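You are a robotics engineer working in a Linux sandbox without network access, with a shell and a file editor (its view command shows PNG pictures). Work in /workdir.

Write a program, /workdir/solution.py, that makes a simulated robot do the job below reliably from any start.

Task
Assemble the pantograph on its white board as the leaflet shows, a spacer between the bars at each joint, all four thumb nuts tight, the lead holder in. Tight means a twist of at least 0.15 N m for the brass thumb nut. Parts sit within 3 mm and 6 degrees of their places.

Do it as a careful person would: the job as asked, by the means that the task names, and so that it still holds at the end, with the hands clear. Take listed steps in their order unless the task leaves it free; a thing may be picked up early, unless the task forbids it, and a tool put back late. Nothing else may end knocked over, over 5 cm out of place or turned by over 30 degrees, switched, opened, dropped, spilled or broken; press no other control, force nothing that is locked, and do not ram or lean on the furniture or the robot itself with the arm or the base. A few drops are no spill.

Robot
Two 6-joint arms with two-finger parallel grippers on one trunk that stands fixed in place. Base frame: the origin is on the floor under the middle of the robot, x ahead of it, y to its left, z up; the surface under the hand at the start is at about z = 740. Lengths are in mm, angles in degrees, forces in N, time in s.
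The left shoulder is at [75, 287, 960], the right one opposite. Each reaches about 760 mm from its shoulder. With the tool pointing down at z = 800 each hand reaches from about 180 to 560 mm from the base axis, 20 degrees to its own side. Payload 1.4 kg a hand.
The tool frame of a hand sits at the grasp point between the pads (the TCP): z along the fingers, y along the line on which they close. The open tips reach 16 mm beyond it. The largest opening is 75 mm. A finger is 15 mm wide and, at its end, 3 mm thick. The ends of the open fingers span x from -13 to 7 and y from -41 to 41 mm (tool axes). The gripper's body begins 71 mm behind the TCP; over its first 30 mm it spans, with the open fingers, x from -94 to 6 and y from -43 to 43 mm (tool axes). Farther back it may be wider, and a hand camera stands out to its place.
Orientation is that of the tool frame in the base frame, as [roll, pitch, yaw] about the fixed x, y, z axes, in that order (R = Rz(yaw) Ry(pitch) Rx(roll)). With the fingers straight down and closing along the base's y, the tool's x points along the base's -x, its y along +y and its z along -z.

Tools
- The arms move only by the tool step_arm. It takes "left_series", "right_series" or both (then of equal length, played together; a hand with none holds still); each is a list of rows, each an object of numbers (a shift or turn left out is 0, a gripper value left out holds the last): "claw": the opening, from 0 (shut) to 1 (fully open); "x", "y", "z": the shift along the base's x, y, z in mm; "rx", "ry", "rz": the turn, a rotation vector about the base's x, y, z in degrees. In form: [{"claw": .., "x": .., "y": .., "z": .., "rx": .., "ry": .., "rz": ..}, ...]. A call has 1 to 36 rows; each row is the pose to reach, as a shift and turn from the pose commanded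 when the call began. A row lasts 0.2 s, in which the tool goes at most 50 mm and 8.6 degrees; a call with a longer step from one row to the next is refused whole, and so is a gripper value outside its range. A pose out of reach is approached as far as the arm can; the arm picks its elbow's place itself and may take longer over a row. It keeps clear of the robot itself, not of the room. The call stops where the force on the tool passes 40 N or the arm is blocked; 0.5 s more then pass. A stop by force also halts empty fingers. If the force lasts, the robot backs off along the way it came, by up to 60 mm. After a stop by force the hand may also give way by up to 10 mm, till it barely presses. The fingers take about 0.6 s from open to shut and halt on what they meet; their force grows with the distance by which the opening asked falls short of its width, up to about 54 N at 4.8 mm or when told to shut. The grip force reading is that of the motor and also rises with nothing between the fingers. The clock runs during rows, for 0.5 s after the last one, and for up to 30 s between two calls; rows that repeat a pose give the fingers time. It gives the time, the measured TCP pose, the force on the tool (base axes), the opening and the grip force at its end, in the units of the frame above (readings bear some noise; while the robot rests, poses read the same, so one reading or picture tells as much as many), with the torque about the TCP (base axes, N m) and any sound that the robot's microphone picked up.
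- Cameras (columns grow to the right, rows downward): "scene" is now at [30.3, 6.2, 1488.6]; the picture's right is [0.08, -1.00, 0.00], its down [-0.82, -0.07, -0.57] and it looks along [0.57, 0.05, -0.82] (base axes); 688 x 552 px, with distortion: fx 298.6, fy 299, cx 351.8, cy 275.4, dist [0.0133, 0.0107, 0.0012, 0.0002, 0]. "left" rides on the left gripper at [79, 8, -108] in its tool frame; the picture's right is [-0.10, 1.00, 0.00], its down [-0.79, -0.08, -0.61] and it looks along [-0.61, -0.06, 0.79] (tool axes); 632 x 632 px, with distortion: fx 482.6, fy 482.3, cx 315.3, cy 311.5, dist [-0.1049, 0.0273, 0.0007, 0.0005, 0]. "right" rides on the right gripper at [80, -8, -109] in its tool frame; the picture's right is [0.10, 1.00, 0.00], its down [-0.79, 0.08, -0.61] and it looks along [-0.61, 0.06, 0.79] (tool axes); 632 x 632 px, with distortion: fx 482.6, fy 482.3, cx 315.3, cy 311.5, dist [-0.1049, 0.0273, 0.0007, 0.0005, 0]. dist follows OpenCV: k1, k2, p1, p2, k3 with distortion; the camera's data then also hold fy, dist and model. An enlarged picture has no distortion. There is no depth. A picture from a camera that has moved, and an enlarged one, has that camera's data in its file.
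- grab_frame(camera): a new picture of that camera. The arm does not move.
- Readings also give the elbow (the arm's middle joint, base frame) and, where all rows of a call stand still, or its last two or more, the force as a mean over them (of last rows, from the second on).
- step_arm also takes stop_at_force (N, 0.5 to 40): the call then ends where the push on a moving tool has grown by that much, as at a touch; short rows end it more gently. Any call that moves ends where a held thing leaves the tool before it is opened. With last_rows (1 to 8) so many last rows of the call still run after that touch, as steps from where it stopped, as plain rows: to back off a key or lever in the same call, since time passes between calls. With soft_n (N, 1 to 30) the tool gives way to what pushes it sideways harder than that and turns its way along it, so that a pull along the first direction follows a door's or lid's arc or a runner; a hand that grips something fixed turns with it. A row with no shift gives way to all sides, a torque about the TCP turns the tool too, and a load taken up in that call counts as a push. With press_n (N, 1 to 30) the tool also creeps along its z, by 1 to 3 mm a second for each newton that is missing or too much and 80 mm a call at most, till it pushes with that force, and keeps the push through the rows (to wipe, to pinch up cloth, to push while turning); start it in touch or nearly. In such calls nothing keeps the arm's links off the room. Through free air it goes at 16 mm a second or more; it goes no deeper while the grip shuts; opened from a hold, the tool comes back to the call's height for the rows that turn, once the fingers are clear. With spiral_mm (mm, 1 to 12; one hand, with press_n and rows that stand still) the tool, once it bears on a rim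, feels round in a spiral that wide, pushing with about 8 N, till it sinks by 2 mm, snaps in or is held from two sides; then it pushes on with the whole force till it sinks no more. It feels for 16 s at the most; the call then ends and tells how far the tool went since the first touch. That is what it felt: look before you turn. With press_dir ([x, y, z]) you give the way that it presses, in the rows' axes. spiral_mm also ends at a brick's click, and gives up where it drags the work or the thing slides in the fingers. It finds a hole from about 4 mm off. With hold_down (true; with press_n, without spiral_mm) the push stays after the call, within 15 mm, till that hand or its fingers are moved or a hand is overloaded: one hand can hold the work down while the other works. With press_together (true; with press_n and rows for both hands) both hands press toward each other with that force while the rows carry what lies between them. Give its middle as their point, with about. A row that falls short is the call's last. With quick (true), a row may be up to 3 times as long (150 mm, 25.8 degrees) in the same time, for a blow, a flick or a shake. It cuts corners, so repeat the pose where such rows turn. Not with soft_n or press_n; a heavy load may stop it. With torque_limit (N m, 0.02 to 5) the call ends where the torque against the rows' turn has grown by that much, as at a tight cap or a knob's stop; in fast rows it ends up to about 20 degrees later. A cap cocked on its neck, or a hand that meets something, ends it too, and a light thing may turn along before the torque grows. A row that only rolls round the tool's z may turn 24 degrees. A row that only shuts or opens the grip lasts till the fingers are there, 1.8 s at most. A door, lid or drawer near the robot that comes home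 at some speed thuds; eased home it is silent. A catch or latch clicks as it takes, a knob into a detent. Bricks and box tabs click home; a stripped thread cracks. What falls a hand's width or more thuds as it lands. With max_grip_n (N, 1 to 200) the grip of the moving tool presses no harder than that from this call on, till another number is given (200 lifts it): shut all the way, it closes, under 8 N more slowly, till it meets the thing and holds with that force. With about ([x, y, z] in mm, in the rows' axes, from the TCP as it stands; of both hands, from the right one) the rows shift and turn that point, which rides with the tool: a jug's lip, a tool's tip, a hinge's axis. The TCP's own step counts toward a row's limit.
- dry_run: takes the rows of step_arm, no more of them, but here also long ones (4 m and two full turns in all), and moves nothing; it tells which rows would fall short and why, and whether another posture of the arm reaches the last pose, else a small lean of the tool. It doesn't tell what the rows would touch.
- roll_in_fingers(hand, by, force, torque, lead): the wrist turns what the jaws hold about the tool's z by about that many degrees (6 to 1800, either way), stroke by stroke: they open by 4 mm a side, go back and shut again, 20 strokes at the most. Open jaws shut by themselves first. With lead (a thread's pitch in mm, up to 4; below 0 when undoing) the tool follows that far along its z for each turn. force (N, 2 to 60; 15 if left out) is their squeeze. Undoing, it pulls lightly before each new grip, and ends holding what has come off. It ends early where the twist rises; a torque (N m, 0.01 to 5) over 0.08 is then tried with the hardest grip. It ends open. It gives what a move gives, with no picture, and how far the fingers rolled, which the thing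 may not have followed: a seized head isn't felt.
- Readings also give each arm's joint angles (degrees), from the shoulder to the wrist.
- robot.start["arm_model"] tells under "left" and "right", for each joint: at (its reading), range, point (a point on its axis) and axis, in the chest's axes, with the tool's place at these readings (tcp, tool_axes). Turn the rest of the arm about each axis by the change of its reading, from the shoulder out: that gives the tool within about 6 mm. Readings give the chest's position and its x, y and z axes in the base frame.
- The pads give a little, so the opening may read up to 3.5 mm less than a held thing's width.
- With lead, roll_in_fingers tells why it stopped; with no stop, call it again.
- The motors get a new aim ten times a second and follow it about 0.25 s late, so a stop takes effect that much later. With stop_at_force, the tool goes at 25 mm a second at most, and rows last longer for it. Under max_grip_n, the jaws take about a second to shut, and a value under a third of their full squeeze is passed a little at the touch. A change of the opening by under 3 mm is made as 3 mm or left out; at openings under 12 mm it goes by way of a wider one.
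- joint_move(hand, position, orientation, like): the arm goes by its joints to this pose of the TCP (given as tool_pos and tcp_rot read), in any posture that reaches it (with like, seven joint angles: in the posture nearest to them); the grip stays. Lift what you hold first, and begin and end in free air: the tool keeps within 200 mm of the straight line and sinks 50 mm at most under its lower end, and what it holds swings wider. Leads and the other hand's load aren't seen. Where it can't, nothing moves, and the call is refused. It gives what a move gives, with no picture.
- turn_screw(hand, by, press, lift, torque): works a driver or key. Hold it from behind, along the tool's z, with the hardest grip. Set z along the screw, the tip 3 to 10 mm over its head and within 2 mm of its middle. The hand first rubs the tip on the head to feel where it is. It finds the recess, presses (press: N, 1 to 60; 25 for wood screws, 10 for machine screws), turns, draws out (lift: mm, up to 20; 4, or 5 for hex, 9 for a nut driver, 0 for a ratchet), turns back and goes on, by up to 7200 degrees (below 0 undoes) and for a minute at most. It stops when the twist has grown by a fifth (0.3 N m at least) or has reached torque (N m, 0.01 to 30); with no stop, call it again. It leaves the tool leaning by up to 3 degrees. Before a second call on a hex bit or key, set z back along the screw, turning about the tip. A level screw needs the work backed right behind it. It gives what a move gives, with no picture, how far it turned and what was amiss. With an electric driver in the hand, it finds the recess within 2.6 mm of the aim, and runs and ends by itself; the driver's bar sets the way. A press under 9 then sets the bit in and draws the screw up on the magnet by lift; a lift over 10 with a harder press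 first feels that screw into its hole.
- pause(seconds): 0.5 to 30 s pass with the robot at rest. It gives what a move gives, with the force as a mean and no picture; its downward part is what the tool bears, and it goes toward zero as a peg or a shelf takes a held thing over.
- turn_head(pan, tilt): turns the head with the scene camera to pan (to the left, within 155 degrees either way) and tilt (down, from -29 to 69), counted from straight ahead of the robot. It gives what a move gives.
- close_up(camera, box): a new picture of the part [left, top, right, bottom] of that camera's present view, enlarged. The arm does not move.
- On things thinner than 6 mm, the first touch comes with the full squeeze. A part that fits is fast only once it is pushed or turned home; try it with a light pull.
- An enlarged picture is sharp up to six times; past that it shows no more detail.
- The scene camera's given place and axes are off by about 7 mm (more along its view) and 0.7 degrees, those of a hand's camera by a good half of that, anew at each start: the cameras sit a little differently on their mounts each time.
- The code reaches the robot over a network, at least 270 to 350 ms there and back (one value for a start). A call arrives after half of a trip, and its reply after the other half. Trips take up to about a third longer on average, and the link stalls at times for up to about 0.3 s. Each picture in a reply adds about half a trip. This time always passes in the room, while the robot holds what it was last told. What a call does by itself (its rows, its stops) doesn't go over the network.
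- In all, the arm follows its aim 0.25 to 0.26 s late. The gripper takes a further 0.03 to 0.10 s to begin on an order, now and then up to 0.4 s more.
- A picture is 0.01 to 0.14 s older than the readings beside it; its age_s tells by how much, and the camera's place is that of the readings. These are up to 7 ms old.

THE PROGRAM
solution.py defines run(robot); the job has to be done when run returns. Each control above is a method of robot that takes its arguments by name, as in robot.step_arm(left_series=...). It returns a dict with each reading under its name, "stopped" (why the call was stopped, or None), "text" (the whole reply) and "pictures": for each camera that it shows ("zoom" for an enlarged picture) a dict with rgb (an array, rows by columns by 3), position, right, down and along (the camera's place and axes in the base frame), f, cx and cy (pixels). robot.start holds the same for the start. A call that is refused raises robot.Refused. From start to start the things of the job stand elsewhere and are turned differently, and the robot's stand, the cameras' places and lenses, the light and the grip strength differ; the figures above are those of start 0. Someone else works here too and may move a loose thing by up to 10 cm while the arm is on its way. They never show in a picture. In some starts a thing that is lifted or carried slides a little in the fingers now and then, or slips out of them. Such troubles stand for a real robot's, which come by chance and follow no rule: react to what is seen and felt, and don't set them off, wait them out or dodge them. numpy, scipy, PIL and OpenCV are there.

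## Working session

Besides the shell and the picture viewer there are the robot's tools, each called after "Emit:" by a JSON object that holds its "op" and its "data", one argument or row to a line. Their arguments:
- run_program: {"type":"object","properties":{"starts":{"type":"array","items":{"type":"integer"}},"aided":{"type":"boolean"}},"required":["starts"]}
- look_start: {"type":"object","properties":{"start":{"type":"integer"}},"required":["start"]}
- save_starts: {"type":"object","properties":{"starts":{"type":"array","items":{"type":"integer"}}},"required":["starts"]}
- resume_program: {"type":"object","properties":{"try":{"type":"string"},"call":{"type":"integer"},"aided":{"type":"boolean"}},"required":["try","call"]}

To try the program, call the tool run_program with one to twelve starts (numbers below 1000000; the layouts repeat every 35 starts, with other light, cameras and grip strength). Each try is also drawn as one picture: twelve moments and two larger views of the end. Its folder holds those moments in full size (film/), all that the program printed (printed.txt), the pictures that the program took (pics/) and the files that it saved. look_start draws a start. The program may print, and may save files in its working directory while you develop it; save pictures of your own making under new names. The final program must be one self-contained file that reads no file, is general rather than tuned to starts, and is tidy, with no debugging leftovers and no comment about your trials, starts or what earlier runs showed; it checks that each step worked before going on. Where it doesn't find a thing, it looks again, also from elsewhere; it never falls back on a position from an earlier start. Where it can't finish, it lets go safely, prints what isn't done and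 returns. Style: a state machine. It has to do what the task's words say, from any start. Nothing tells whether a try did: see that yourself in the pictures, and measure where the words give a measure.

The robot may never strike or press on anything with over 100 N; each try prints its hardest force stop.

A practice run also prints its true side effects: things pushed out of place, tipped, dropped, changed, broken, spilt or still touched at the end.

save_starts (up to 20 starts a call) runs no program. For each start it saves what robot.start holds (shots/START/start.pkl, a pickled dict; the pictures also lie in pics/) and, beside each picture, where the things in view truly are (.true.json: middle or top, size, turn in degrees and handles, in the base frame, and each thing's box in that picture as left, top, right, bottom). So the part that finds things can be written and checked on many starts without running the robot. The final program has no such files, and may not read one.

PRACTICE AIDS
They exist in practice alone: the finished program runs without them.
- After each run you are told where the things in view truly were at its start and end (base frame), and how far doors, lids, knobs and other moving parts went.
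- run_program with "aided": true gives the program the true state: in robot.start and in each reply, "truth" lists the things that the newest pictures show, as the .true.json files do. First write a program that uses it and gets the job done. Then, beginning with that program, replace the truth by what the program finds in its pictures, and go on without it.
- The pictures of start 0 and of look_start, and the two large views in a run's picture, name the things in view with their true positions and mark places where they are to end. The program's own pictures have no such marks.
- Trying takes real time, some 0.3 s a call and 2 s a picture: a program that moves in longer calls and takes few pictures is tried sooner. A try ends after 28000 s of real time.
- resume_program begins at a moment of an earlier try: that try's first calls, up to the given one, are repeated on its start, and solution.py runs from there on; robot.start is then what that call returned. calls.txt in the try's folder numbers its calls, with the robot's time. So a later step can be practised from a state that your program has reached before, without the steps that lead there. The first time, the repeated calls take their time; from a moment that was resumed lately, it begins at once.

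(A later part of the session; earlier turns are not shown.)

```bash
cd /workdir/src; cat camera.py parts.py
```

```text
# ---------------------------------------------------------------- pictures

@dataclass(eq=False)
class View:
    """A picture with its lens, the pose of its camera and what may be in the way in it."""
    rgb: np.ndarray
    camera: np.ndarray
    focal: np.ndarray
    centre: np.ndarray
    dist: np.ndarray
    covers: tuple = ()
    source: "View" = None

    @classmethod
    def of(cls, picture):
        u, _, v = np.linalg.svd(np.column_stack([picture["right"], picture["down"], picture["along"]]))
        return cls(np.asarray(picture["rgb"]), pose(u @ v, picture["position"]),
                   stack(picture["f"], picture.get("fy", picture["f"])), stack(picture["cx"], picture["cy"]),
                   np.asarray(picture.get("dist", np.zeros(5)), float))

    @property
    def eye(self):
        return self.camera[:3, 3]

    @property
    def size(self):
        return np.array(self.rgb.shape[1::-1])

    def tone(self):
        return np.log(cv2.GaussianBlur(self.rgb.astype(np.float32), (0, 0), 0.6) + 40.0)

    def project(self, points):
        local = apply(inv(self.camera), points)
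        x, y = (local[..., k] / np.maximum(local[..., 2], 1.0) for k in (0, 1))
        (k1, k2, p1, p2, _), r2 = self.dist, np.minimum(x * x + y * y, 2.5)
        gain = 1 + k1 * r2 + k2 * r2 * r2
        bent = stack(x * gain + 2 * p1 * x * y + p2 * (r2 + 2 * x * x), y * gain + p1 * (r2 + 2 * y * y) + 2 * p2 * x * y)
        return bent * self.focal + self.centre

    def scale(self, point):
        """Pixels to the millimetre at a point."""
        return self.focal[0] / max(apply(inv(self.camera), point)[2], 20.0)

    def shows(self, points, border=4):
        pixels, ahead = self.project(points), apply(inv(self.camera), points)[..., 2] > 30
        inside = ahead & ((pixels > border) & (pixels < self.size - 1 - border)).all(-1)
        return inside if self.source is None else inside & self.source.shows(points, border)

    def crop(self, point, span, scale):
        """The picture of a span round a point that a camera turned toward it would take."""
        along = unit(point - self.eye)
        right = unit(np.cross(self.camera[:3, 1], along))
        camera = pose(np.column_stack([right, np.cross(along, right), along]), self.eye)
        count, distance = int(span * scale), norm(point - self.eye)
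        steps = (np.arange(count) - (count - 1) / 2) / scale
        pixels = self.project(apply(camera, stack(steps[None], steps[:, None], distance)))
        rgb = cv2.GaussianBlur(self.rgb, (0, 0), max(0.4 * self.scale(point) / scale - 0.2, 0.1))
        return View(sample(rgb, pixels), camera, np.full(2, scale * distance), np.full(2, (count - 1) / 2),
                    np.zeros(5), self.covers, self)


def sample(image, pixels):
    """The image's values at any array of pixels."""
    listed = np.asarray(pixels, np.float32).reshape(-1, 2)
    padded = np.r_[listed, np.zeros((-len(listed) % 1024 or 1024, 2), np.float32)].reshape(-1, 1024, 2)
    values = cv2.remap(image, padded[..., 0], padded[..., 1], cv2.INTER_LINEAR, borderMode=cv2.BORDER_REPLICATE)
    return values.reshape(padded.size // 2, -1)[:len(listed)].reshape(pixels.shape[:-1] + image.shape[2:])


def take_picture(robot, camera, lens=None, point=None, span=None):
    """A new picture; given a point and the camera's whole view as lens, enlarged to a span round it."""
    if point is None:
        return View.of(robot.grab_frame(camera=camera)["pictures"][camera])
    half = np.clip(span * lens.scale(point) / lens.size[0], 1 / 6, 0.99) * lens.size / 2
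    centre = np.clip(lens.project(point), half, lens.size - half)
    box = [int(round(v)) for v in (*(centre - half), *(centre + half))]
    return View.of(robot.close_up(camera=camera, box=box)["pictures"]["zoom"])


# ---------------------------------------------------------------- fitting edges

def visible_edges(view, bodies, covers=(), spacing=4.0):
    """The bodies' edge points that the view shows, with their tangents and ways out."""
    found = []
    for body in bodies:
        stride = int(np.clip(spacing / view.scale(body.pose[:3, 3]) / Shape.STEP, 1, 24))
        points, tangents, outward = body.shape.outline(apply(inv(body.pose), view.eye), stride)
        found.append(np.stack([apply(body.pose, points), tangents @ body.pose[:3, :3].T, outward @ body.pose[:3, :3].T]))
    edges = np.concatenate(found, 1)
    edges = edges[:, view.shows(edges[0])]
    return edges[:, ~hidden(edges[0], view.eye, [*bodies, *covers, *view.covers])]


def edge_normals(view, points, tangents):
    pixels = view.project(points)
    return pixels, unit(view.project(points + 0.2 * tangents) - pixels)[..., ::-1] * [-1, 1]


def gradient_products(tone, blur):
    """The structure tensor of the colours, scaled so that a step reads about its height squared."""
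    soft, gain = cv2.GaussianBlur(tone, (0, 0), blur), 2.5 * math.hypot(blur, 1.0) / 8
    gx, gy = cv2.Sobel(soft, cv2.CV_32F, 1, 0) * gain, cv2.Sobel(soft, cv2.CV_32F, 0, 1) * gain
    return np.dstack([(gx * gx).mean(2), (gx * gy).mean(2), (gy * gy).mean(2)])


def edge_strength(products, normals):
    """Between 0 and 1: how clearly edges with those normals run there."""
    (xx, xy, yy), (nx, ny) = np.moveaxis(products, -1, 0), np.moveaxis(normals.astype(np.float32), -1, 0)
    across = np.maximum(xx * nx * nx + 2 * xy * nx * ny + yy * ny * ny, 0)
    height, share = np.sqrt(across), across / (xx + yy + 1e-5)
    return height / (height + 0.08) * share * share * share


def nearest_edges(view, pixels, normals, reach):
    """For each point the offset along its normal to the likeliest edge, and that edge's height."""
    steps = np.arange(-reach - 2, reach + 3.0)
    line, along = pixels[:, None] + steps[:, None] * normals[:, None], normals[:, None, ::-1] * [1, -1]
    profile = np.mean([sample(view.tone, line + k * along) for k in range(-2, 3)], 0)
    slope = np.sqrt(((profile[:, 2:] - profile[:, :-2]) ** 2).mean(2))
    before, middle, after = slope[:, :-2], slope[:, 1:-1], slope[:, 2:]
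    height = middle * ((middle >= before) & (middle > after))
    best = np.arange(len(pixels)), (height / (height + 0.1) * np.exp(-0.7 * (steps[2:-2] / reach) ** 2)).argmax(1)
    shift = 0.5 * (before[best] - after[best]) / (before[best] - 2 * middle[best] + after[best] - 1e-9)
    return steps[2:-2][best[1]] + np.clip(shift, -0.5, 0.5), height[best]


@dataclass
class Fit:
    motion: np.ndarray
    vector: np.ndarray
    spread: np.ndarray
    support: float
    count: int


def fit_edges(shots, frame, sigma, start=np.zeros(6), reaches=(8, 6, 4, 3, 2, 2), covers=()):
    """Moves bodies together till their edges lie on those in the pictures.

    A shot is a view and the bodies in it; sigma is the expected size of the motion along and
    about the axes of the frame. The support is the share of edge points that found an edge.
    """
    vector, prior = np.array(start, float), np.diag(np.asarray(sigma, float) ** -2)
    for reach in reaches:
        motion = twist(frame, vector)
        nudges, rows = twist(frame, vector + 0.02 * np.eye(6)) @ inv(motion), []
        for view, bodies in shots:
            points, tangents, _ = visible_edges(view, moved(bodies, motion), covers)
            pixels, normals = edge_normals(view, points, tangents)
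            slopes = ((view.project(apply(nudges, points)) - pixels) * normals).sum(-1) / 0.02
            rows.append(np.column_stack([*slopes, *nearest_edges(view, pixels, normals, reach)]))
        J, miss, height = np.split(np.concatenate(rows), [6, 7], 1)
        if len(J) < 10:
            return Fit(motion, vector, np.asarray(sigma, float), 0.0, len(J))
        step = np.zeros((6, 1))
        for tolerance in np.geomspace(reach * 0.6, max(0.6, reach * 0.25), 5):
            weight = height ** 2 / (height ** 2 + 0.04 ** 2) / (1 + ((miss - J @ step) / tolerance) ** 2) ** 2
            information = J.T @ (J * weight) + prior
            step = np.linalg.solve(information, J.T @ (weight * miss) - prior @ vector[:, None])
        vector = vector + step[:, 0]
    support = float(np.mean((np.abs(miss - J @ step) < 1.2) & (height > 0.025)))
    return Fit(twist(frame, vector), vector, np.sqrt(np.diag(np.linalg.inv(information))), support, len(J))


def search_edges(view, bodies, frame, vectors, blur, covers=()):
    """The edge strength that the bodies gather under each of many trial motions."""
    points, tangents, _ = visible_edges(view, bodies, covers)
    if len(points) < 10:
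        return np.zeros(len(vectors))
    chosen = np.linspace(0, len(points) - 1, min(len(points), 160)).astype(int)
    products, scores = gradient_products(view.tone, blur), []
    for motions in np.array_split(twist(frame, vectors), len(vectors) // 1500 + 1):
        trial = apply(motions, points[chosen])
        pixels, normals = edge_normals(view, trial, apply(pose(motions[:, :3, :3]), tangents[chosen]))
        scores.append((edge_strength(sample(products, pixels), normals) * view.shows(trial)).mean(1))
    return np.concatenate(scores)


def align(shots, frame, sigma, vectors, blur=2.0, tries=2, covers=(), **options):
    """The best fit from the most promising of the trial motions."""
    scores = sum(search_edges(view, bodies, frame, vectors, blur, covers) for view, bodies in shots)
    steps, fits = [np.diff(np.unique(values)).min(initial=np.inf) for values in vectors.T], []
    for _ in range(min(tries, len(vectors))):
        start = vectors[scores.argmax()]
        fits.append(fit_edges(shots, frame, sigma, start, covers=covers, **options))
        scores[(np.abs(vectors - start) < 1.5 * np.array(steps)).all(1)] = -1.0
    return max(fits, key=lambda fit: fit.support)
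# ---------------------------------------------------------------- the kit

TABLE, MAT_TOP, BOARD_TOP = 740.0, 749.0, 756.0
SPOTS = {"anchor": (-83, 122), "tracer": (-83, 0), "pencil": (-83, -122), "left": (7, 61), "right": (7, -61), "top": (97, 0)}
POCKETS = ("tracer", "pencil", "left", "right", "top")
LINK = math.dist(SPOTS["left"], SPOTS["top"])
POCKET_DEPTH, STUD_TIP, SLEEVE_TIP = 6.0, 41.0, 35.0


def board_shape():
    """The board's edges, its pockets and its anchor pin; the origin is in the middle of its top."""
    shape = Shape().box([-125, -148, -16], [125, 148, 0], foot=False)
    shape.solids = []
    for spot, out in itertools.product(POCKETS, (EX, EY, -EX, -EY)):
        centre, along = stack(*SPOTS[spot], 0), np.cross(EZ, out)
        shape.line(centre + out * 11.4 - along * 10, centre + out * 11.4 + along * 10)
        for depth, half in ((1.0, 8.0), (POCKET_DEPTH, 5.5)):
            middle = centre + out * 10.4 - EZ * depth
            shape.line(middle - along * half, middle + along * half, EZ, -out, mode=CONCAVE)
    at = SPOTS["anchor"]
    shape.ring(14, 2, at=at).ring(9, 12, at=at).rod(9, 5, 12, at).rod(3, 14, 28, at).ring(2, 30, at=at)
    return shape.drum(14, 0, 2, at).drum(9, 2, 12, at).drum(3, 12, 30, at)


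def slab_shape():
    """The bulk of the board, with a slight rise on each pocket so that nothing is laid there."""
    shape = Shape().block([-125, -148, -16], [125, 148, 0])
    for x, y in map(SPOTS.get, POCKETS):
        shape.block([x - 12, y - 12, -1], [x + 12, y + 12, 0.3])
    return shape


def mat_shape():
    return Shape().box([-150, -130, -9], [150, 130, 0], foot=False)


def rack_shape():
    return Shape().box([-44, -116, 0], [-36, 116, 12], foot=False).box([36, -116, 0], [44, 116, 12], foot=False)


def stands_shape():
    """The holder's stand and the spacers' pedestals on the mat of small parts."""
    shape = Shape().box([102.5, -35, 0], [132.5, -5, 41], foot=False)
    for y in (90, 35, -20, -75):
        shape.drum(6.5, 0, 8, (-25, y))
    return shape


def leaflet_shape():
    """The leaflet, leaning back from its lower edge at the origin."""
    corners = np.array([[0, -210, 8], [0, 210, 8], [150, 210, 268], [150, -210, 268]])
    shape = Shape().hull(np.r_[corners, corners * [1, 1, 0]])
    for a, b in zip(corners, np.roll(corners, 1, 0)):
        shape.line(a, b, -EX)
    return shape


def pivot_shape():
    shape = Shape().box([-10, -10, 0], [10, 10, 18], 0.9).ring(3, 18, mode=CONCAVE)
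    return shape.rod(3, 19, 45.5).ring(2, 47).drum(3, 18, 47)


def socket_shape():
    shape = Shape().box([-10, -10, 0], [10, 10, 28], 0.3).ring(7, 28, mode=CONCAVE)
    return shape.rod(7, 28.5, 39).ring(6, 41).drum(7, 28, 41)


def spacer_shape():
    shape = Shape().ring(10, 4).ring(10, 0, up=-1).ring(3.3, 4, out=0).ring(3.3, 0, up=-1, out=0)
    return shape.rod(10, 0.5, 3.5).drum(10, 0, 4)


def nut_shape():
    shape = Shape().ring(12.3, 13).ring(12.3, 4, up=-1).ring(3.3, 13, out=0).ring(3.3, 0, up=-1, out=0)
    return shape.ring(7, 0, up=-1, out=0).rod(12.3, 4.5, 12.5).drum(12.3, 4, 13).drum(7, 0, 4)


def bar_shape(half, eyelets):
    """A bar along x; an eyelet is its place and its inner and outer radius."""
    shape = Shape().box([-half, -11, 0], [half, 11, 6], 0.3)
    for x, inner, outer in eyelets:
        shape.ring(inner, 6, out=0, at=(x, 0)).ring(outer, 6, out=0, at=(x, 0))
    return shape


def holder_shape():
    shape = Shape().rod(4, 8, 37).rod(6, 39, 97).ring(6, 38, up=-1).ring(6, 62, up=0).ring(4.2, 100)
    return shape.drum(1, 0, 6).drum(4, 6, 38).drum(6, 38, 100)


BOARD, SLAB, MAT, RACK, STANDS, LEAFLET = (
    board_shape(), slab_shape(), mat_shape(), rack_shape(), stands_shape(), leaflet_shape())
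PLATFORM = Body(Shape().block([-100, -425, TABLE], [172, 425, 900]), pose())
HOLDER_IN_STAND = flat(117.5, -20, 4)
```

```bash
cd /workdir/src; cat kinds.py scene.py
```

```text
# ---------------------------------------------------------------- the gripper and the kinds of parts

FINGER_NEAR, FINGER_FAR, FINGER_TIP, FULL_OPENING = 5.5, -4.5, 16.0, 75.0
FINGER_SLICES = ((FINGER_TIP, FINGER_FAR, 2.6), (-10.3, -27.0, 7.3), (-35.0, -52.0, 16.5), (-54.0, -96.0, 26.0))
PITCHES = (-32, -24, -12, 0, 10, 20, 28, 35, 40, 44, 48)
PLAY = 12.0


@functools.lru_cache
def finger_solids(gap):
    """Both fingers, slice by slice from their tips, and the body that they ride on."""
    shape = Shape()
    for slices, side in itertools.product(zip(FINGER_SLICES, FINGER_SLICES[1:]), (1, -1)):
        shape.hull([[x, side * (gap / 2 + y), z] for z, far, thick in slices for x in (FINGER_NEAR, far) for y in (0, thick)])
    half = max(gap / 2 + 27, 46)
    return shape.block([-97, -half, -92], [7, half, -54])


@functools.lru_cache
def gripper_points(gap):
    """Points on the wrist, on the body with the camera, and on the fingertips, each with the reach it stands for."""
    solids = finger_solids(gap).solids
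    wrist = Shape().block([-96, -30, -150], [-14, 30, -92]).block([-125, -50, -275], [0, 50, -145])
    camera = Shape().block([0, -14, -127], [80, 14, -111])
    camera.hull([[x, y, z] for x, z in ((70, -115), (88, -101), (102, -119), (84, -133)) for y in (-21, 21)])
    groups = (wrist.solids, 22.0, 15), (solids[2:] + camera.solids, 8.0, 5), (solids[:2], 3.0, 1)
    return [(np.concatenate([solid.skin(spacing) for solid in group]), reach) for group, spacing, reach in groups]


def finger_outline(gap):
    """The edges of the fingertips as the hand's own camera sees them."""
    shape = Shape()
    for side in (1, -1):
        points = [[FINGER_NEAR, side * (gap / 2 + y), z] for z, y in ((13.7, 3.0), (-10.3, 7.3), (-19.3, 10.7))]
        tip = [[FINGER_NEAR, side * (gap / 2 + y), 15.95] for y in (1.55, 2.05)]
        for a, b in [*zip(points, points[1:]), *[tip] * 8]:
            shape.line(a, b, EX)
    return shape


@dataclass(eq=False)
class Grasp:
    """A way to hold a part: the tool's pose in its frame, and its width between the fingers."""
    tool: np.ndarray
    width: float
    cost: float


def grasps(width, anchor, rolls, leans=(0,), depth=5.0, floor=-np.inf, cost=0.0):
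    """Grasps with an anchor point a depth up between the fingertips; from above, these stay over a floor."""
    found = []
    for roll, lean, pitch in itertools.product(rolls, leans, PITCHES):
        R = tool_rot(roll, lean + pitch)
        T = pose(R, anchor - R @ [0.5, 0, FINGER_TIP - depth])
        lowest = apply(T, stack([FINGER_NEAR, FINGER_FAR], 0, FINGER_TIP))[:, 2].min()
        found.append(Grasp(raised(T, 0.0 if lean else max(0.0, floor - lowest)), width, cost))
    return found


def attitudes(yaws, tilts, rolls=(0,)):
    yaw, lean, roll = combinations(yaws, tilts, rolls).T
    return turn(2, yaw) @ turn(1, lean) @ turn(2, roll)


@dataclass(eq=False)
class Kind:
    """A kind of part.

    Its colour is the least and greatest brightness and the redness and blueness, as logarithms against
    the mats' grey, of the block between the two corners. It rests level or leans in the given attitudes,
    and looks the same after each of so many turns about its z.
    """
    name: str
    shape: Shape
    colour: tuple
    corners: tuple
    turns: int
    level: np.ndarray
    leaning: np.ndarray
    candidates: list = field(repr=False)

    def __post_init__(self):
        self.centre, self.size = np.mean(self.corners, 0), np.ptp(self.corners, axis=0)
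        self.core = self.centre + self.size * grid((0.3, 0.1), (0.3, 0.3), (0.3, 0.3))
        self.span = 2 * norm(self.shape.skin - self.centre).max()

    def grasps(self):
        """Those candidates in which the gripper touches the part only with its pads."""
        def clear(grasp):
            points = np.concatenate([points for points, _ in gripper_points(grasp.width + 2)[1:]])
            return all(solid.depth(apply(grasp.tool, points)).min() > 0.5 for solid in self.shape.solids)
        return list(filter(clear, self.candidates))

    def likeness(self, rgb, grey):
        """Between 0 and 1: how well each pixel fits its colour."""
        darkest, brightest, red, blue = self.colour
        level = np.log((rgb + 8.0) / (grey + 8.0))
        tint = np.hypot(level[..., 0] - level[..., 1] - red, level[..., 2] - level[..., 1] - blue)
        shade = level.max(-1) - np.clip(level.max(-1), darkest, brightest)
        return np.exp(-0.5 * (tint / (0.09 + 0.22 * math.hypot(red, blue))) ** 2 - 0.5 * (shade / 0.12) ** 2).astype(np.float32)


ROUND, SQUARE, ANY_LEAN = range(0, 360, 20), range(0, 360, 90), (0, -90, 90)


def block_kind(name, shape, colour, height, neck):
    level = np.r_[attitudes(range(0, 90, 10), [0]), attitudes(range(0, 360, 10), [90])]
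    leaning = attitudes(range(0, 360, 15), (26, 42, 58, 72), (0, 22, 45, 68))
    by_block = grasps(20, stack(0, 0, height - 6), SQUARE, ANY_LEAN, floor=9.0, cost=0.1)
    return Kind(name, shape, colour, ([-10, -10, 0], [10, 10, height]), 4, level, leaning, by_block + neck)


def pivot_kind(name, colour):
    by_stud = grasps(6, stack(0, 0, 31), ROUND, depth=8.0) + grasps(6, stack(0, 0, 38), ROUND, (-90, 90), cost=0.5)
    return block_kind(name, pivot_shape(), colour, 18, by_stud)


def bar_kind(name, colour, half, turns, eyelets):
    places = np.arange(-4, 5) * (half - 22) / 4
    holds = [grasps(22, stack(x, 0, 3), (0, 180), floor=floor, cost=cost + (x / 110) ** 2)
             for x in places for floor, cost in ((-3.0, 0.0), (0.6, 0.3))]
    level = attitudes(np.arange(0, 360 / turns, 2.5), [0])
    return Kind(name, bar_shape(half, eyelets), colour, ([-half, -11, 4], [half, 11, 6]), turns, level, level[:0], sum(holds, []))


def eyelets(*places):
    return [(x * LINK, 3.3, 5.5) for x in places]


BLACK = pivot_kind("black pivot", (-3.0, -0.7, 0.0, 0.02))
RED = pivot_kind("red tracer pivot", (-1.3, 0.4, 0.95, -0.06))
GREEN = block_kind("green pencil socket", socket_shape(), (-1.5, -0.2, -0.5, -0.35), 28,
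                   grasps(14, stack(0, 0, 35), ROUND, floor=29.5, cost=0.1))
BROWN = bar_kind("long brown bar", (-1.4, -0.35, 0.29, -0.2), 121.7, 2, eyelets(-1, -1 / 3, 0, 1 / 3, 1))
BLUE = bar_kind("long blue bar", (-1.0, 0.3, -0.4, 0.45), 121.7, 1, eyelets(-1, -1 / 3, 0, 1 / 3) + [(LINK, 7.3, 9.5)])
PALE = bar_kind("short pale bar", (-0.5, 0.5, 0.2, -0.35), 67.4, 2, eyelets(-0.5, 0.5))
SPACER = Kind("spacer", spacer_shape(), (0.1, 1.0, 0.0, -0.02), ([-10, -10, 2], [10, 10, 4]), 18,
              attitudes([0], [0]), attitudes(range(0, 360, 30), (15, 32, 50, 70)),
              grasps(20, stack(0, 0, 2), ROUND, floor=-4.0) + grasps(20, stack(0, 0, 2), ROUND, floor=0.4, cost=0.4))
NUT = Kind("thumb nut", nut_shape(), (-0.8, 0.6, 0.2, -0.74), ([-12, -12, 4], [12, 12, 13]), 18,
           np.r_[attitudes([0], (0, 180)), attitudes(range(0, 360, 15), [90])], attitudes(range(0, 360, 30), (22, 45, 135, 158)),
           grasps(25, stack(0, 0, 8.5), ROUND, (0, -90, 90, 180), floor=3.0))
HOLDER = Kind("lead holder", holder_shape(), (-0.9, 0.4, 0.67, -0.6), ([-6, -6, 62], [6, 6, 100]), 18,
              attitudes(range(0, 360, 5), [90]), attitudes(range(0, 360, 6), (72, 82, 98, 108)),
              grasps(12, stack(0, 0, 72), ROUND, ANY_LEAN, cost=0.2) + grasps(12, stack(0, 0, 72), ROUND, depth=9.0))


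@dataclass(eq=False)
class Goal:
    """A place on the board. A part engages a depth above its seat and is let go a drop above it."""
    kind: Kind
    name: str
    seat: np.ndarray
    depth: float
    drop: float = 0.0


def in_pocket(kind, spot):
    return Goal(kind, f"{kind.name} in the {spot} pocket", flat(*SPOTS[spot], -POCKET_DEPTH), POCKET_DEPTH)


def between(kind, a, b, height):
    ends = np.array([SPOTS[a], SPOTS[b]])
    seat = flat(*ends.mean(0), height, heading(ends[1] - ends[0]))
    return Goal(kind, f"{kind.name} from {a} to {b}", seat, STUD_TIP - height)


def on_stud(kind, spot, height, drop):
    return Goal(kind, f"{kind.name} on the {spot} joint", flat(*SPOTS[spot], height), STUD_TIP - height, drop)


JOINTS = ("top", "left", "right", "tracer")
GOALS = [
    in_pocket(GREEN, "pencil"), in_pocket(RED, "tracer"), *(in_pocket(BLACK, spot) for spot in JOINTS[:3]),
    between(BROWN, "anchor", "top", 12.0), between(PALE, "tracer", "right", 12.0),
    *(on_stud(SPACER, spot, 18.0, 7.0) for spot in JOINTS),
    between(PALE, "left", "tracer", 22.0), between(BLUE, "top", "pencil", 22.0),
    *(on_stud(NUT, spot, 28.0, 6.0) for spot in JOINTS),
    Goal(HOLDER, "lead holder in the socket", flat(*SPOTS["pencil"], SLEEVE_TIP - 38), 38.0)]
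KINDS = (BLUE, BROWN, PALE, HOLDER, GREEN, RED, NUT, BLACK, SPACER)
# ---------------------------------------------------------------- the scene

class Trouble(Exception):
    """A step did not work out; the program looks at the scene anew."""


@dataclass(eq=False)
class Part:
    """A part at its last known pose (None if that is unknown); once mounted, it rides with the board."""
    kind: Kind
    pose: np.ndarray = None
    goal: Goal = None
    tight: bool = False
    failures: int = 0

    @property
    def body(self):
        return Body(self.kind.shape, self.pose)

    @property
    def centre(self):
        return apply(self.pose, self.kind.centre)


class Scene:
    """What is known of the things on the table."""

    FOUND = 0.55

    def __init__(self, robot):
        self.robot, self.parts = robot, [Part(goal.kind) for goal in GOALS]
        self.board, self.mats, self.leaflet, self.front = None, {}, None, 0.0
        self.correction, self.greys = pose(), {}

    def fixtures(self):
        if self.board is None:
            return []
        return [Body(BOARD, self.board), Body(LEAFLET, self.leaflet), *(Body(shape, T) for shape, T in self.mats.items())]

    def bodies(self, without=None):
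        """All that is known and may hide something."""
        return self.fixtures() + [part.body for part in self.parts if part.pose is not None and part is not without]

    def assembly(self, without=None):
        return [Body(BOARD, self.board)] + [part.body for part in self.parts if part.goal and part is not without]

    def relief(self, without=None):
        plates = [Body(SLAB, self.board), *(Body(MAT, T) for T in self.mats.values())] if self.mats else []
        return Relief([PLATFORM, *plates, *self.bodies(without)], TABLE)

    def loose(self, kind):
        return [part for part in self.parts if part.kind is kind and not part.goal]

    def missing(self):
        return [part for part in self.parts if part.pose is None]

    # Looking from the head.

    def overview(self, lens=None, point=None, span=None):
        view = take_picture(self.robot, "scene", lens, point, span)
        view.camera = self.correction @ view.camera
        return view

    def find_board(self, wide):
        """Finds the board. At first its known height and level also correct the pose of the head's camera."""
        first, guess = self.board is None, flat(500, 90, BOARD_TOP)
        fit = align([(wide, [Body(BOARD, guess)])], guess, [300, 300, 10 if first else 0.1, 0.01, 0.01, 30],
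                    grid((222, 6), (252, 6), 0, 0, 0, (21, 3)), 1.5, 6, reaches=(4, 3, 2, 2))
        guess = fit.motion @ guess
        close = self.overview(wide, guess[:3, 3], 400)
        mounted = [] if first else moved(self.assembly()[1:], guess @ inv(self.board))
        fit = align([(close, [Body(BOARD, guess), *mounted])], guess, [9, 9, 9, 1, 1, 2] if first else [9, 9, 0.1, 0.01, 0.01, 2],
                    grid((6, 2), (6, 2), 0, 0, 0, (2, 1)))
        log("board", fit.support, fit.count, fit.vector)  # DEV
        if fit.support < 0.4:
            raise Trouble("the board is not to be seen")
        seen = fit.motion @ guess
        level = flat(*seen[:2, 3], BOARD_TOP, heading(seen[:3, 0]))
        if first:
            self.correction = level @ inv(seen)
            wide.camera = self.correction @ wide.camera
        for part in self.parts:
            if part.goal:
                part.pose = level @ inv(self.board) @ part.pose
        return level

    def find_mat(self, wide, board, fittings, side):
        """The pose of the mat on one side of the board, and an enlarged view of that side."""
        guess = flat(board[0, 3], board[1, 3] + 305 * side, MAT_TOP)
        bodies = [Body(MAT, guess), Body(fittings, guess)]
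        rough = align([(wide, bodies)], guess, [300, 300, 0.1, 0.01, 0.01, 20],
                      grid((160, 5), (150, 5), 0, 0, 0, (6, 3)), 1.2, 4, reaches=(4, 3, 2, 2)).motion
        close = self.overview(wide, (rough @ guess)[:3, 3], 560)
        fit = align([(close, moved(bodies, rough))], rough @ guess, [5, 5, 0.1, 0.01, 0.01, 2], grid((6, 2), (6, 2), 0, 0, 0, (2, 1)))
        if fit.support < 0.4:
            raise Trouble("a mat is not to be seen")
        return fit.motion @ rough @ guess, close

    def find_leaflet(self, wide, mats):
        x, y, _ = np.mean([T[:3, 3] for T in mats.values()], 0)
        guess = flat(x + 185, y, TABLE)
        fit = align([(wide, [Body(LEAFLET, guess)])], guess, [50, 90, 1, 0.01, 1, 3],
                    grid((60, 4), (140, 4), 0, 0, 0, 0), 1.2, 3, reaches=(4, 3, 2, 2))
        return fit.motion @ guess if fit.support > 0.6 else guess

    def find_front(self, wide, mats):
        """Where the table begins: the nearest line before the mats that still has the colour beside them."""
        xs = min(T[0, 3] for T in mats.values()) - 168 - np.arange(0, 150, 2.0)
        ys = np.linspace(*(T[1, 3] for T in mats.values()), 40)
        level = np.log(sample(wide.rgb, wide.project(stack(xs[:, None], ys, TABLE))) + 8.0)
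        tint = np.median(level - level.mean(-1, keepdims=True), 1)
        return xs[np.argmax(np.append(norm(tint - tint[0])[1:], 1.0) > 0.06)]

    def survey(self):
        """Finds the fixtures and all loose parts that the head's camera shows."""
        wide = self.overview()
        board = self.find_board(wide)
        (rack, left), (stands, right) = self.find_mat(wide, board, RACK, 1), self.find_mat(wide, board, STANDS, -1)
        mats = {RACK: rack, STANDS: stands}
        self.board, self.mats, self.leaflet, self.front = board, mats, self.find_leaflet(wide, mats), self.find_front(wide, mats)
        views = [left, self.overview(wide, stack((rack[0, 3] + stands[0, 3]) / 2, board[1, 3], MAT_TOP), 560), right]
        self.note_grey("scene", right)
        for kind in KINDS:
            parts = self.loose(kind)
            earlier = [part.pose for part in parts if part.pose is not None]
            for part in parts:
                part.pose = None
            self.discover(views, "scene", kind)
            for T in earlier:
                free = [part for part in parts if part.pose is None]
                if free and not self.overlaps(kind, T):
                    free[0].pose = T
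        for view in [wide] + views:  # DEV
            overlay(view, self.bodies(), name=f"s{id(view) % 97}")  # DEV

    def note_grey(self, camera, view):
        """Learns the mats' grey in a camera from a view that shows enough of them."""
        points = np.concatenate([apply(T, grid((140, 10), (120, 10), 0)) for T in self.mats.values()])
        points = points[view.shows(points)]
        points = points[~hidden(points, view.eye, [*self.bodies(), *view.covers])]
        if len(points) > 100:
            self.greys[camera] = np.percentile(sample(view.rgb, view.project(points)), 65, axis=0)

    # Finding parts.

    def discover(self, views, camera, kind):
        """Looks for the parts of a kind whose place is unknown."""
        wanted = [part for part in self.loose(kind) if part.pose is None]
        if not wanted or camera not in self.greys:
            return
        grey, relief, found = self.greys[camera], self.relief(), []
        if kind is HOLDER:
            home = self.mats[STANDS] @ HOLDER_IN_STAND
            found = [Matcher(view, grey, kind, apply(home, kind.centre), 1.8, self.bodies()).best(home, grid((4, 1), (4, 1)))
                     for view in views]
        proposals = sorted((p for view in views for p in self.proposals(view, grey, kind)), key=lambda p: -p[0])
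        tried = []
        for _, view, point in proposals:
            enough = sum(merit > self.FOUND + 0.15 for merit, _ in found) >= len(wanted)
            if enough or len(tried) > len(wanted) + 5:
                break
            if all(norm(point - other) > 14 for other in tried):
                tried.append(point)
                found.append(self.recognise(view, grey, kind, point, relief))
        for merit, T in sorted(found, key=lambda f: -f[0]):
            if T is not None:  # DEV
                log("  seen", kind.name, merit, apply(T, kind.centre), tilt(T), heading(T[:3, 2 if tilt(T) > 10 else 0]), self.overlaps(kind, T))  # DEV
            if wanted and merit > self.FOUND and not self.overlaps(kind, T):
                wanted.pop().pose = T

    def overlaps(self, kind, T):
        """Whether a part at that pose would lie within something that is known."""
        points = apply(T, kind.centre + 0.8 * (kind.core - kind.centre))
        inside = [solid.depth(apply(inv(body.pose), points)) < 1.0 for body in self.bodies() for solid in body.shape.solids]
        twins = [part for part in self.parts if part.kind is kind and part.pose is not None]
        return np.any(inside, 0).mean() > 0.5 or any(norm(part.centre - apply(T, kind.centre)) < 14 for part in twins)

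    def proposals(self, view, grey, kind):
        """Points where a patch of the kind's colour and size, or a round rim of its size, stands out."""
        ys = [T[1, 3] for T in self.mats.values()]
        plane = stack(np.arange(self.front - 10, self.leaflet[0, 3] + 90, 2.0)[:, None],
                      np.arange(min(ys) - 260, max(ys) + 230, 2.0), 752.0)
        alike = [part.body for part in self.parts if part.kind is kind and part.pose is not None]
        alike += self.fixtures() if kind is BLACK else [Body(LEAFLET, self.leaflet)]
        shown = view.shows(plane, 12)
        shown[shown] = ~hidden(plane[shown], view.eye, [Body(b.shape, b.pose, 1.5) for b in [*alike, *view.covers]])
        rgb = sample(cv2.GaussianBlur(view.rgb, (0, 0), 0.7), view.project(plane))
        likeness, (length, width) = kind.likeness(rgb, grey) * shown, kind.size[:2]
        offsets = stack(*np.ogrid[-length / 2 - 14:length / 2 + 15:2, -length / 2 - 14:length / 2 + 15:2])
        response = np.zeros(shown.shape, np.float32)
        for yaw in range(0, 180, 4 if length > width else 180):
            outside = (np.abs(offsets @ turn(2, yaw)[:2, :2]) - [length / 2, width / 2]).max(-1)
            inner, outer = outside < 0, (outside > 5) & (outside < 12)
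            response = np.maximum(response, cv2.filter2D(likeness, -1, inner / inner.sum() - outer / outer.sum()))
        if kind is SPACER:
            products, rim = gradient_products(np.log(rgb.astype(np.float32) + 40), 0.6), turn(2, np.arange(0, 360, 15))[:, :2, 0]
            rims = [np.roll(edge_strength(products, way[::-1]), np.round(-5 * way).astype(int), (0, 1)) for way in rim]
            response = np.maximum(response, 1.5 * np.mean(rims, 0) * shown)
        peaks = (response == cv2.dilate(response, np.ones((9, 9)))) & (response > 0.15)
        return [(value, view, point) for value, point in zip(response[peaks], plane[peaks])]

    def recognise(self, view, grey, kind, point, relief):
        """The merit and the pose of the best match near a point, in any attitude in which the kind may rest."""
        R, covers = np.r_[kind.level, kind.leaning], self.bodies()
        poses = settled(kind, pose(R, point - R @ kind.centre), view.eye, relief, 3.0)
        rough, exact = (Matcher(view, grey, kind, apply(poses[0], kind.centre), scale, covers)
                        for scale in (1.3, np.clip(view.scale(point), 1.8, 3.5)))
        trials = [rough.best(T, grid((12, 1.5), (12, 1.5))) for T in poses]
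        order, results = np.argsort([-merit for merit, _ in trials]), []
        for k in [*order[order < len(kind.level)][:3], *order[order >= len(kind.level)][:4]]:
            T, leans = trials[k][1], k >= len(kind.level)
            for reaches in ((5, 4, 3), (3, 2, 2)):
                T = settled(kind, T[None], view.eye, relief, 0.5)[0]
                sigma = [6, 6, 1, 8, 8, 8] if leans else [6, 6, 0.5, 0.5, 0.5, 8]
                T = fit_edges([(exact.view, [Body(kind.shape, T)])], pose(p=apply(T, kind.centre)), sigma,
                              reaches=reaches, covers=covers).motion @ T
            results.append((exact.best(T)[0] - 0.025 * leans - 0.015 * (tilt(T) > 10), T))
        return max(results, key=lambda result: result[0])


def settled(kind, poses, eye, relief, step):
    """Slides each pose along its line of sight to the lowest place at which the part is clear of the relief."""
    rays = apply(poses, kind.centre) - eye
    lifts = TABLE - apply(poses, kind.shape.skin)[..., 2].min(1) + np.arange(0, 60, step)[:, None]
    trials = shifted(poses, lifts[..., None] * rays / rays[:, 2:])
    free = relief.clearance(trials, kind.shape.skin[::math.ceil(step)]) > -0.4
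    return trials[free.argmax(0), np.arange(len(poses))]


class Matcher:
    """Rates poses of a part in a cropped view: edges where it has them, its colour within and not around."""

    def __init__(self, whole, grey, kind, point, scale, covers):
        self.view = view = whole.crop(point, kind.span + 30, scale)
        self.kind = kind
        steps = (np.arange(view.size[0]) - view.centre[0]) / view.focal[0]
        rays = apply(pose(view.camera[:3, :3]), stack(steps[None], steps[:, None], 1.0).reshape(-1, 3))
        points = view.eye + rays * (norm(point - view.eye) - kind.size[1] / 2)
        clear = (view.shows(points, 0) & ~hidden(points, view.eye, [*covers, *view.covers])).reshape(view.size)
        self.layers = np.dstack([gradient_products(view.tone, 1.1), clear]).astype(np.float32)
        self.likeness = np.where(clear, kind.likeness(view.rgb, grey), 0.4).astype(np.float32)

    def best(self, T, offsets=np.zeros((1, 2))):
        """The best merit under shifts by some pixels, and the pose so shifted."""
        view, offsets = self.view, offsets[:, None]
        points, tangents, outward = visible_edges(view, [Body(self.kind.shape, T)], spacing=max(3.5, self.kind.span / 25))
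        if len(points) < 10:
            return 0.0, T
        pixels, normals = edge_normals(view, points, tangents)
        layers = sample(self.layers, pixels + offsets)
        edges = (edge_strength(layers[..., :3], normals) * layers[..., 3]).sum(1) / (layers[..., 3].sum(1) + 12)
        rim = (points + 2.5 * outward)[norm(outward) > 0.5]
        within, around = (sample(self.likeness, view.project(p) + offsets).sum(1) / max(len(p), 1)
                          for p in (apply(T, self.kind.core), rim))
        merits = edges + 0.35 * (within - around)
        centre = apply(T, self.kind.centre)
        ray = view.camera[:3, :3] @ stack(*(view.project(centre) + offsets[merits.argmax(), 0] - view.centre) / view.focal, 1.0)
        return merits.max(), shifted(T, view.eye + ray * (centre - view.eye)[2] / ray[2] - centre)
```

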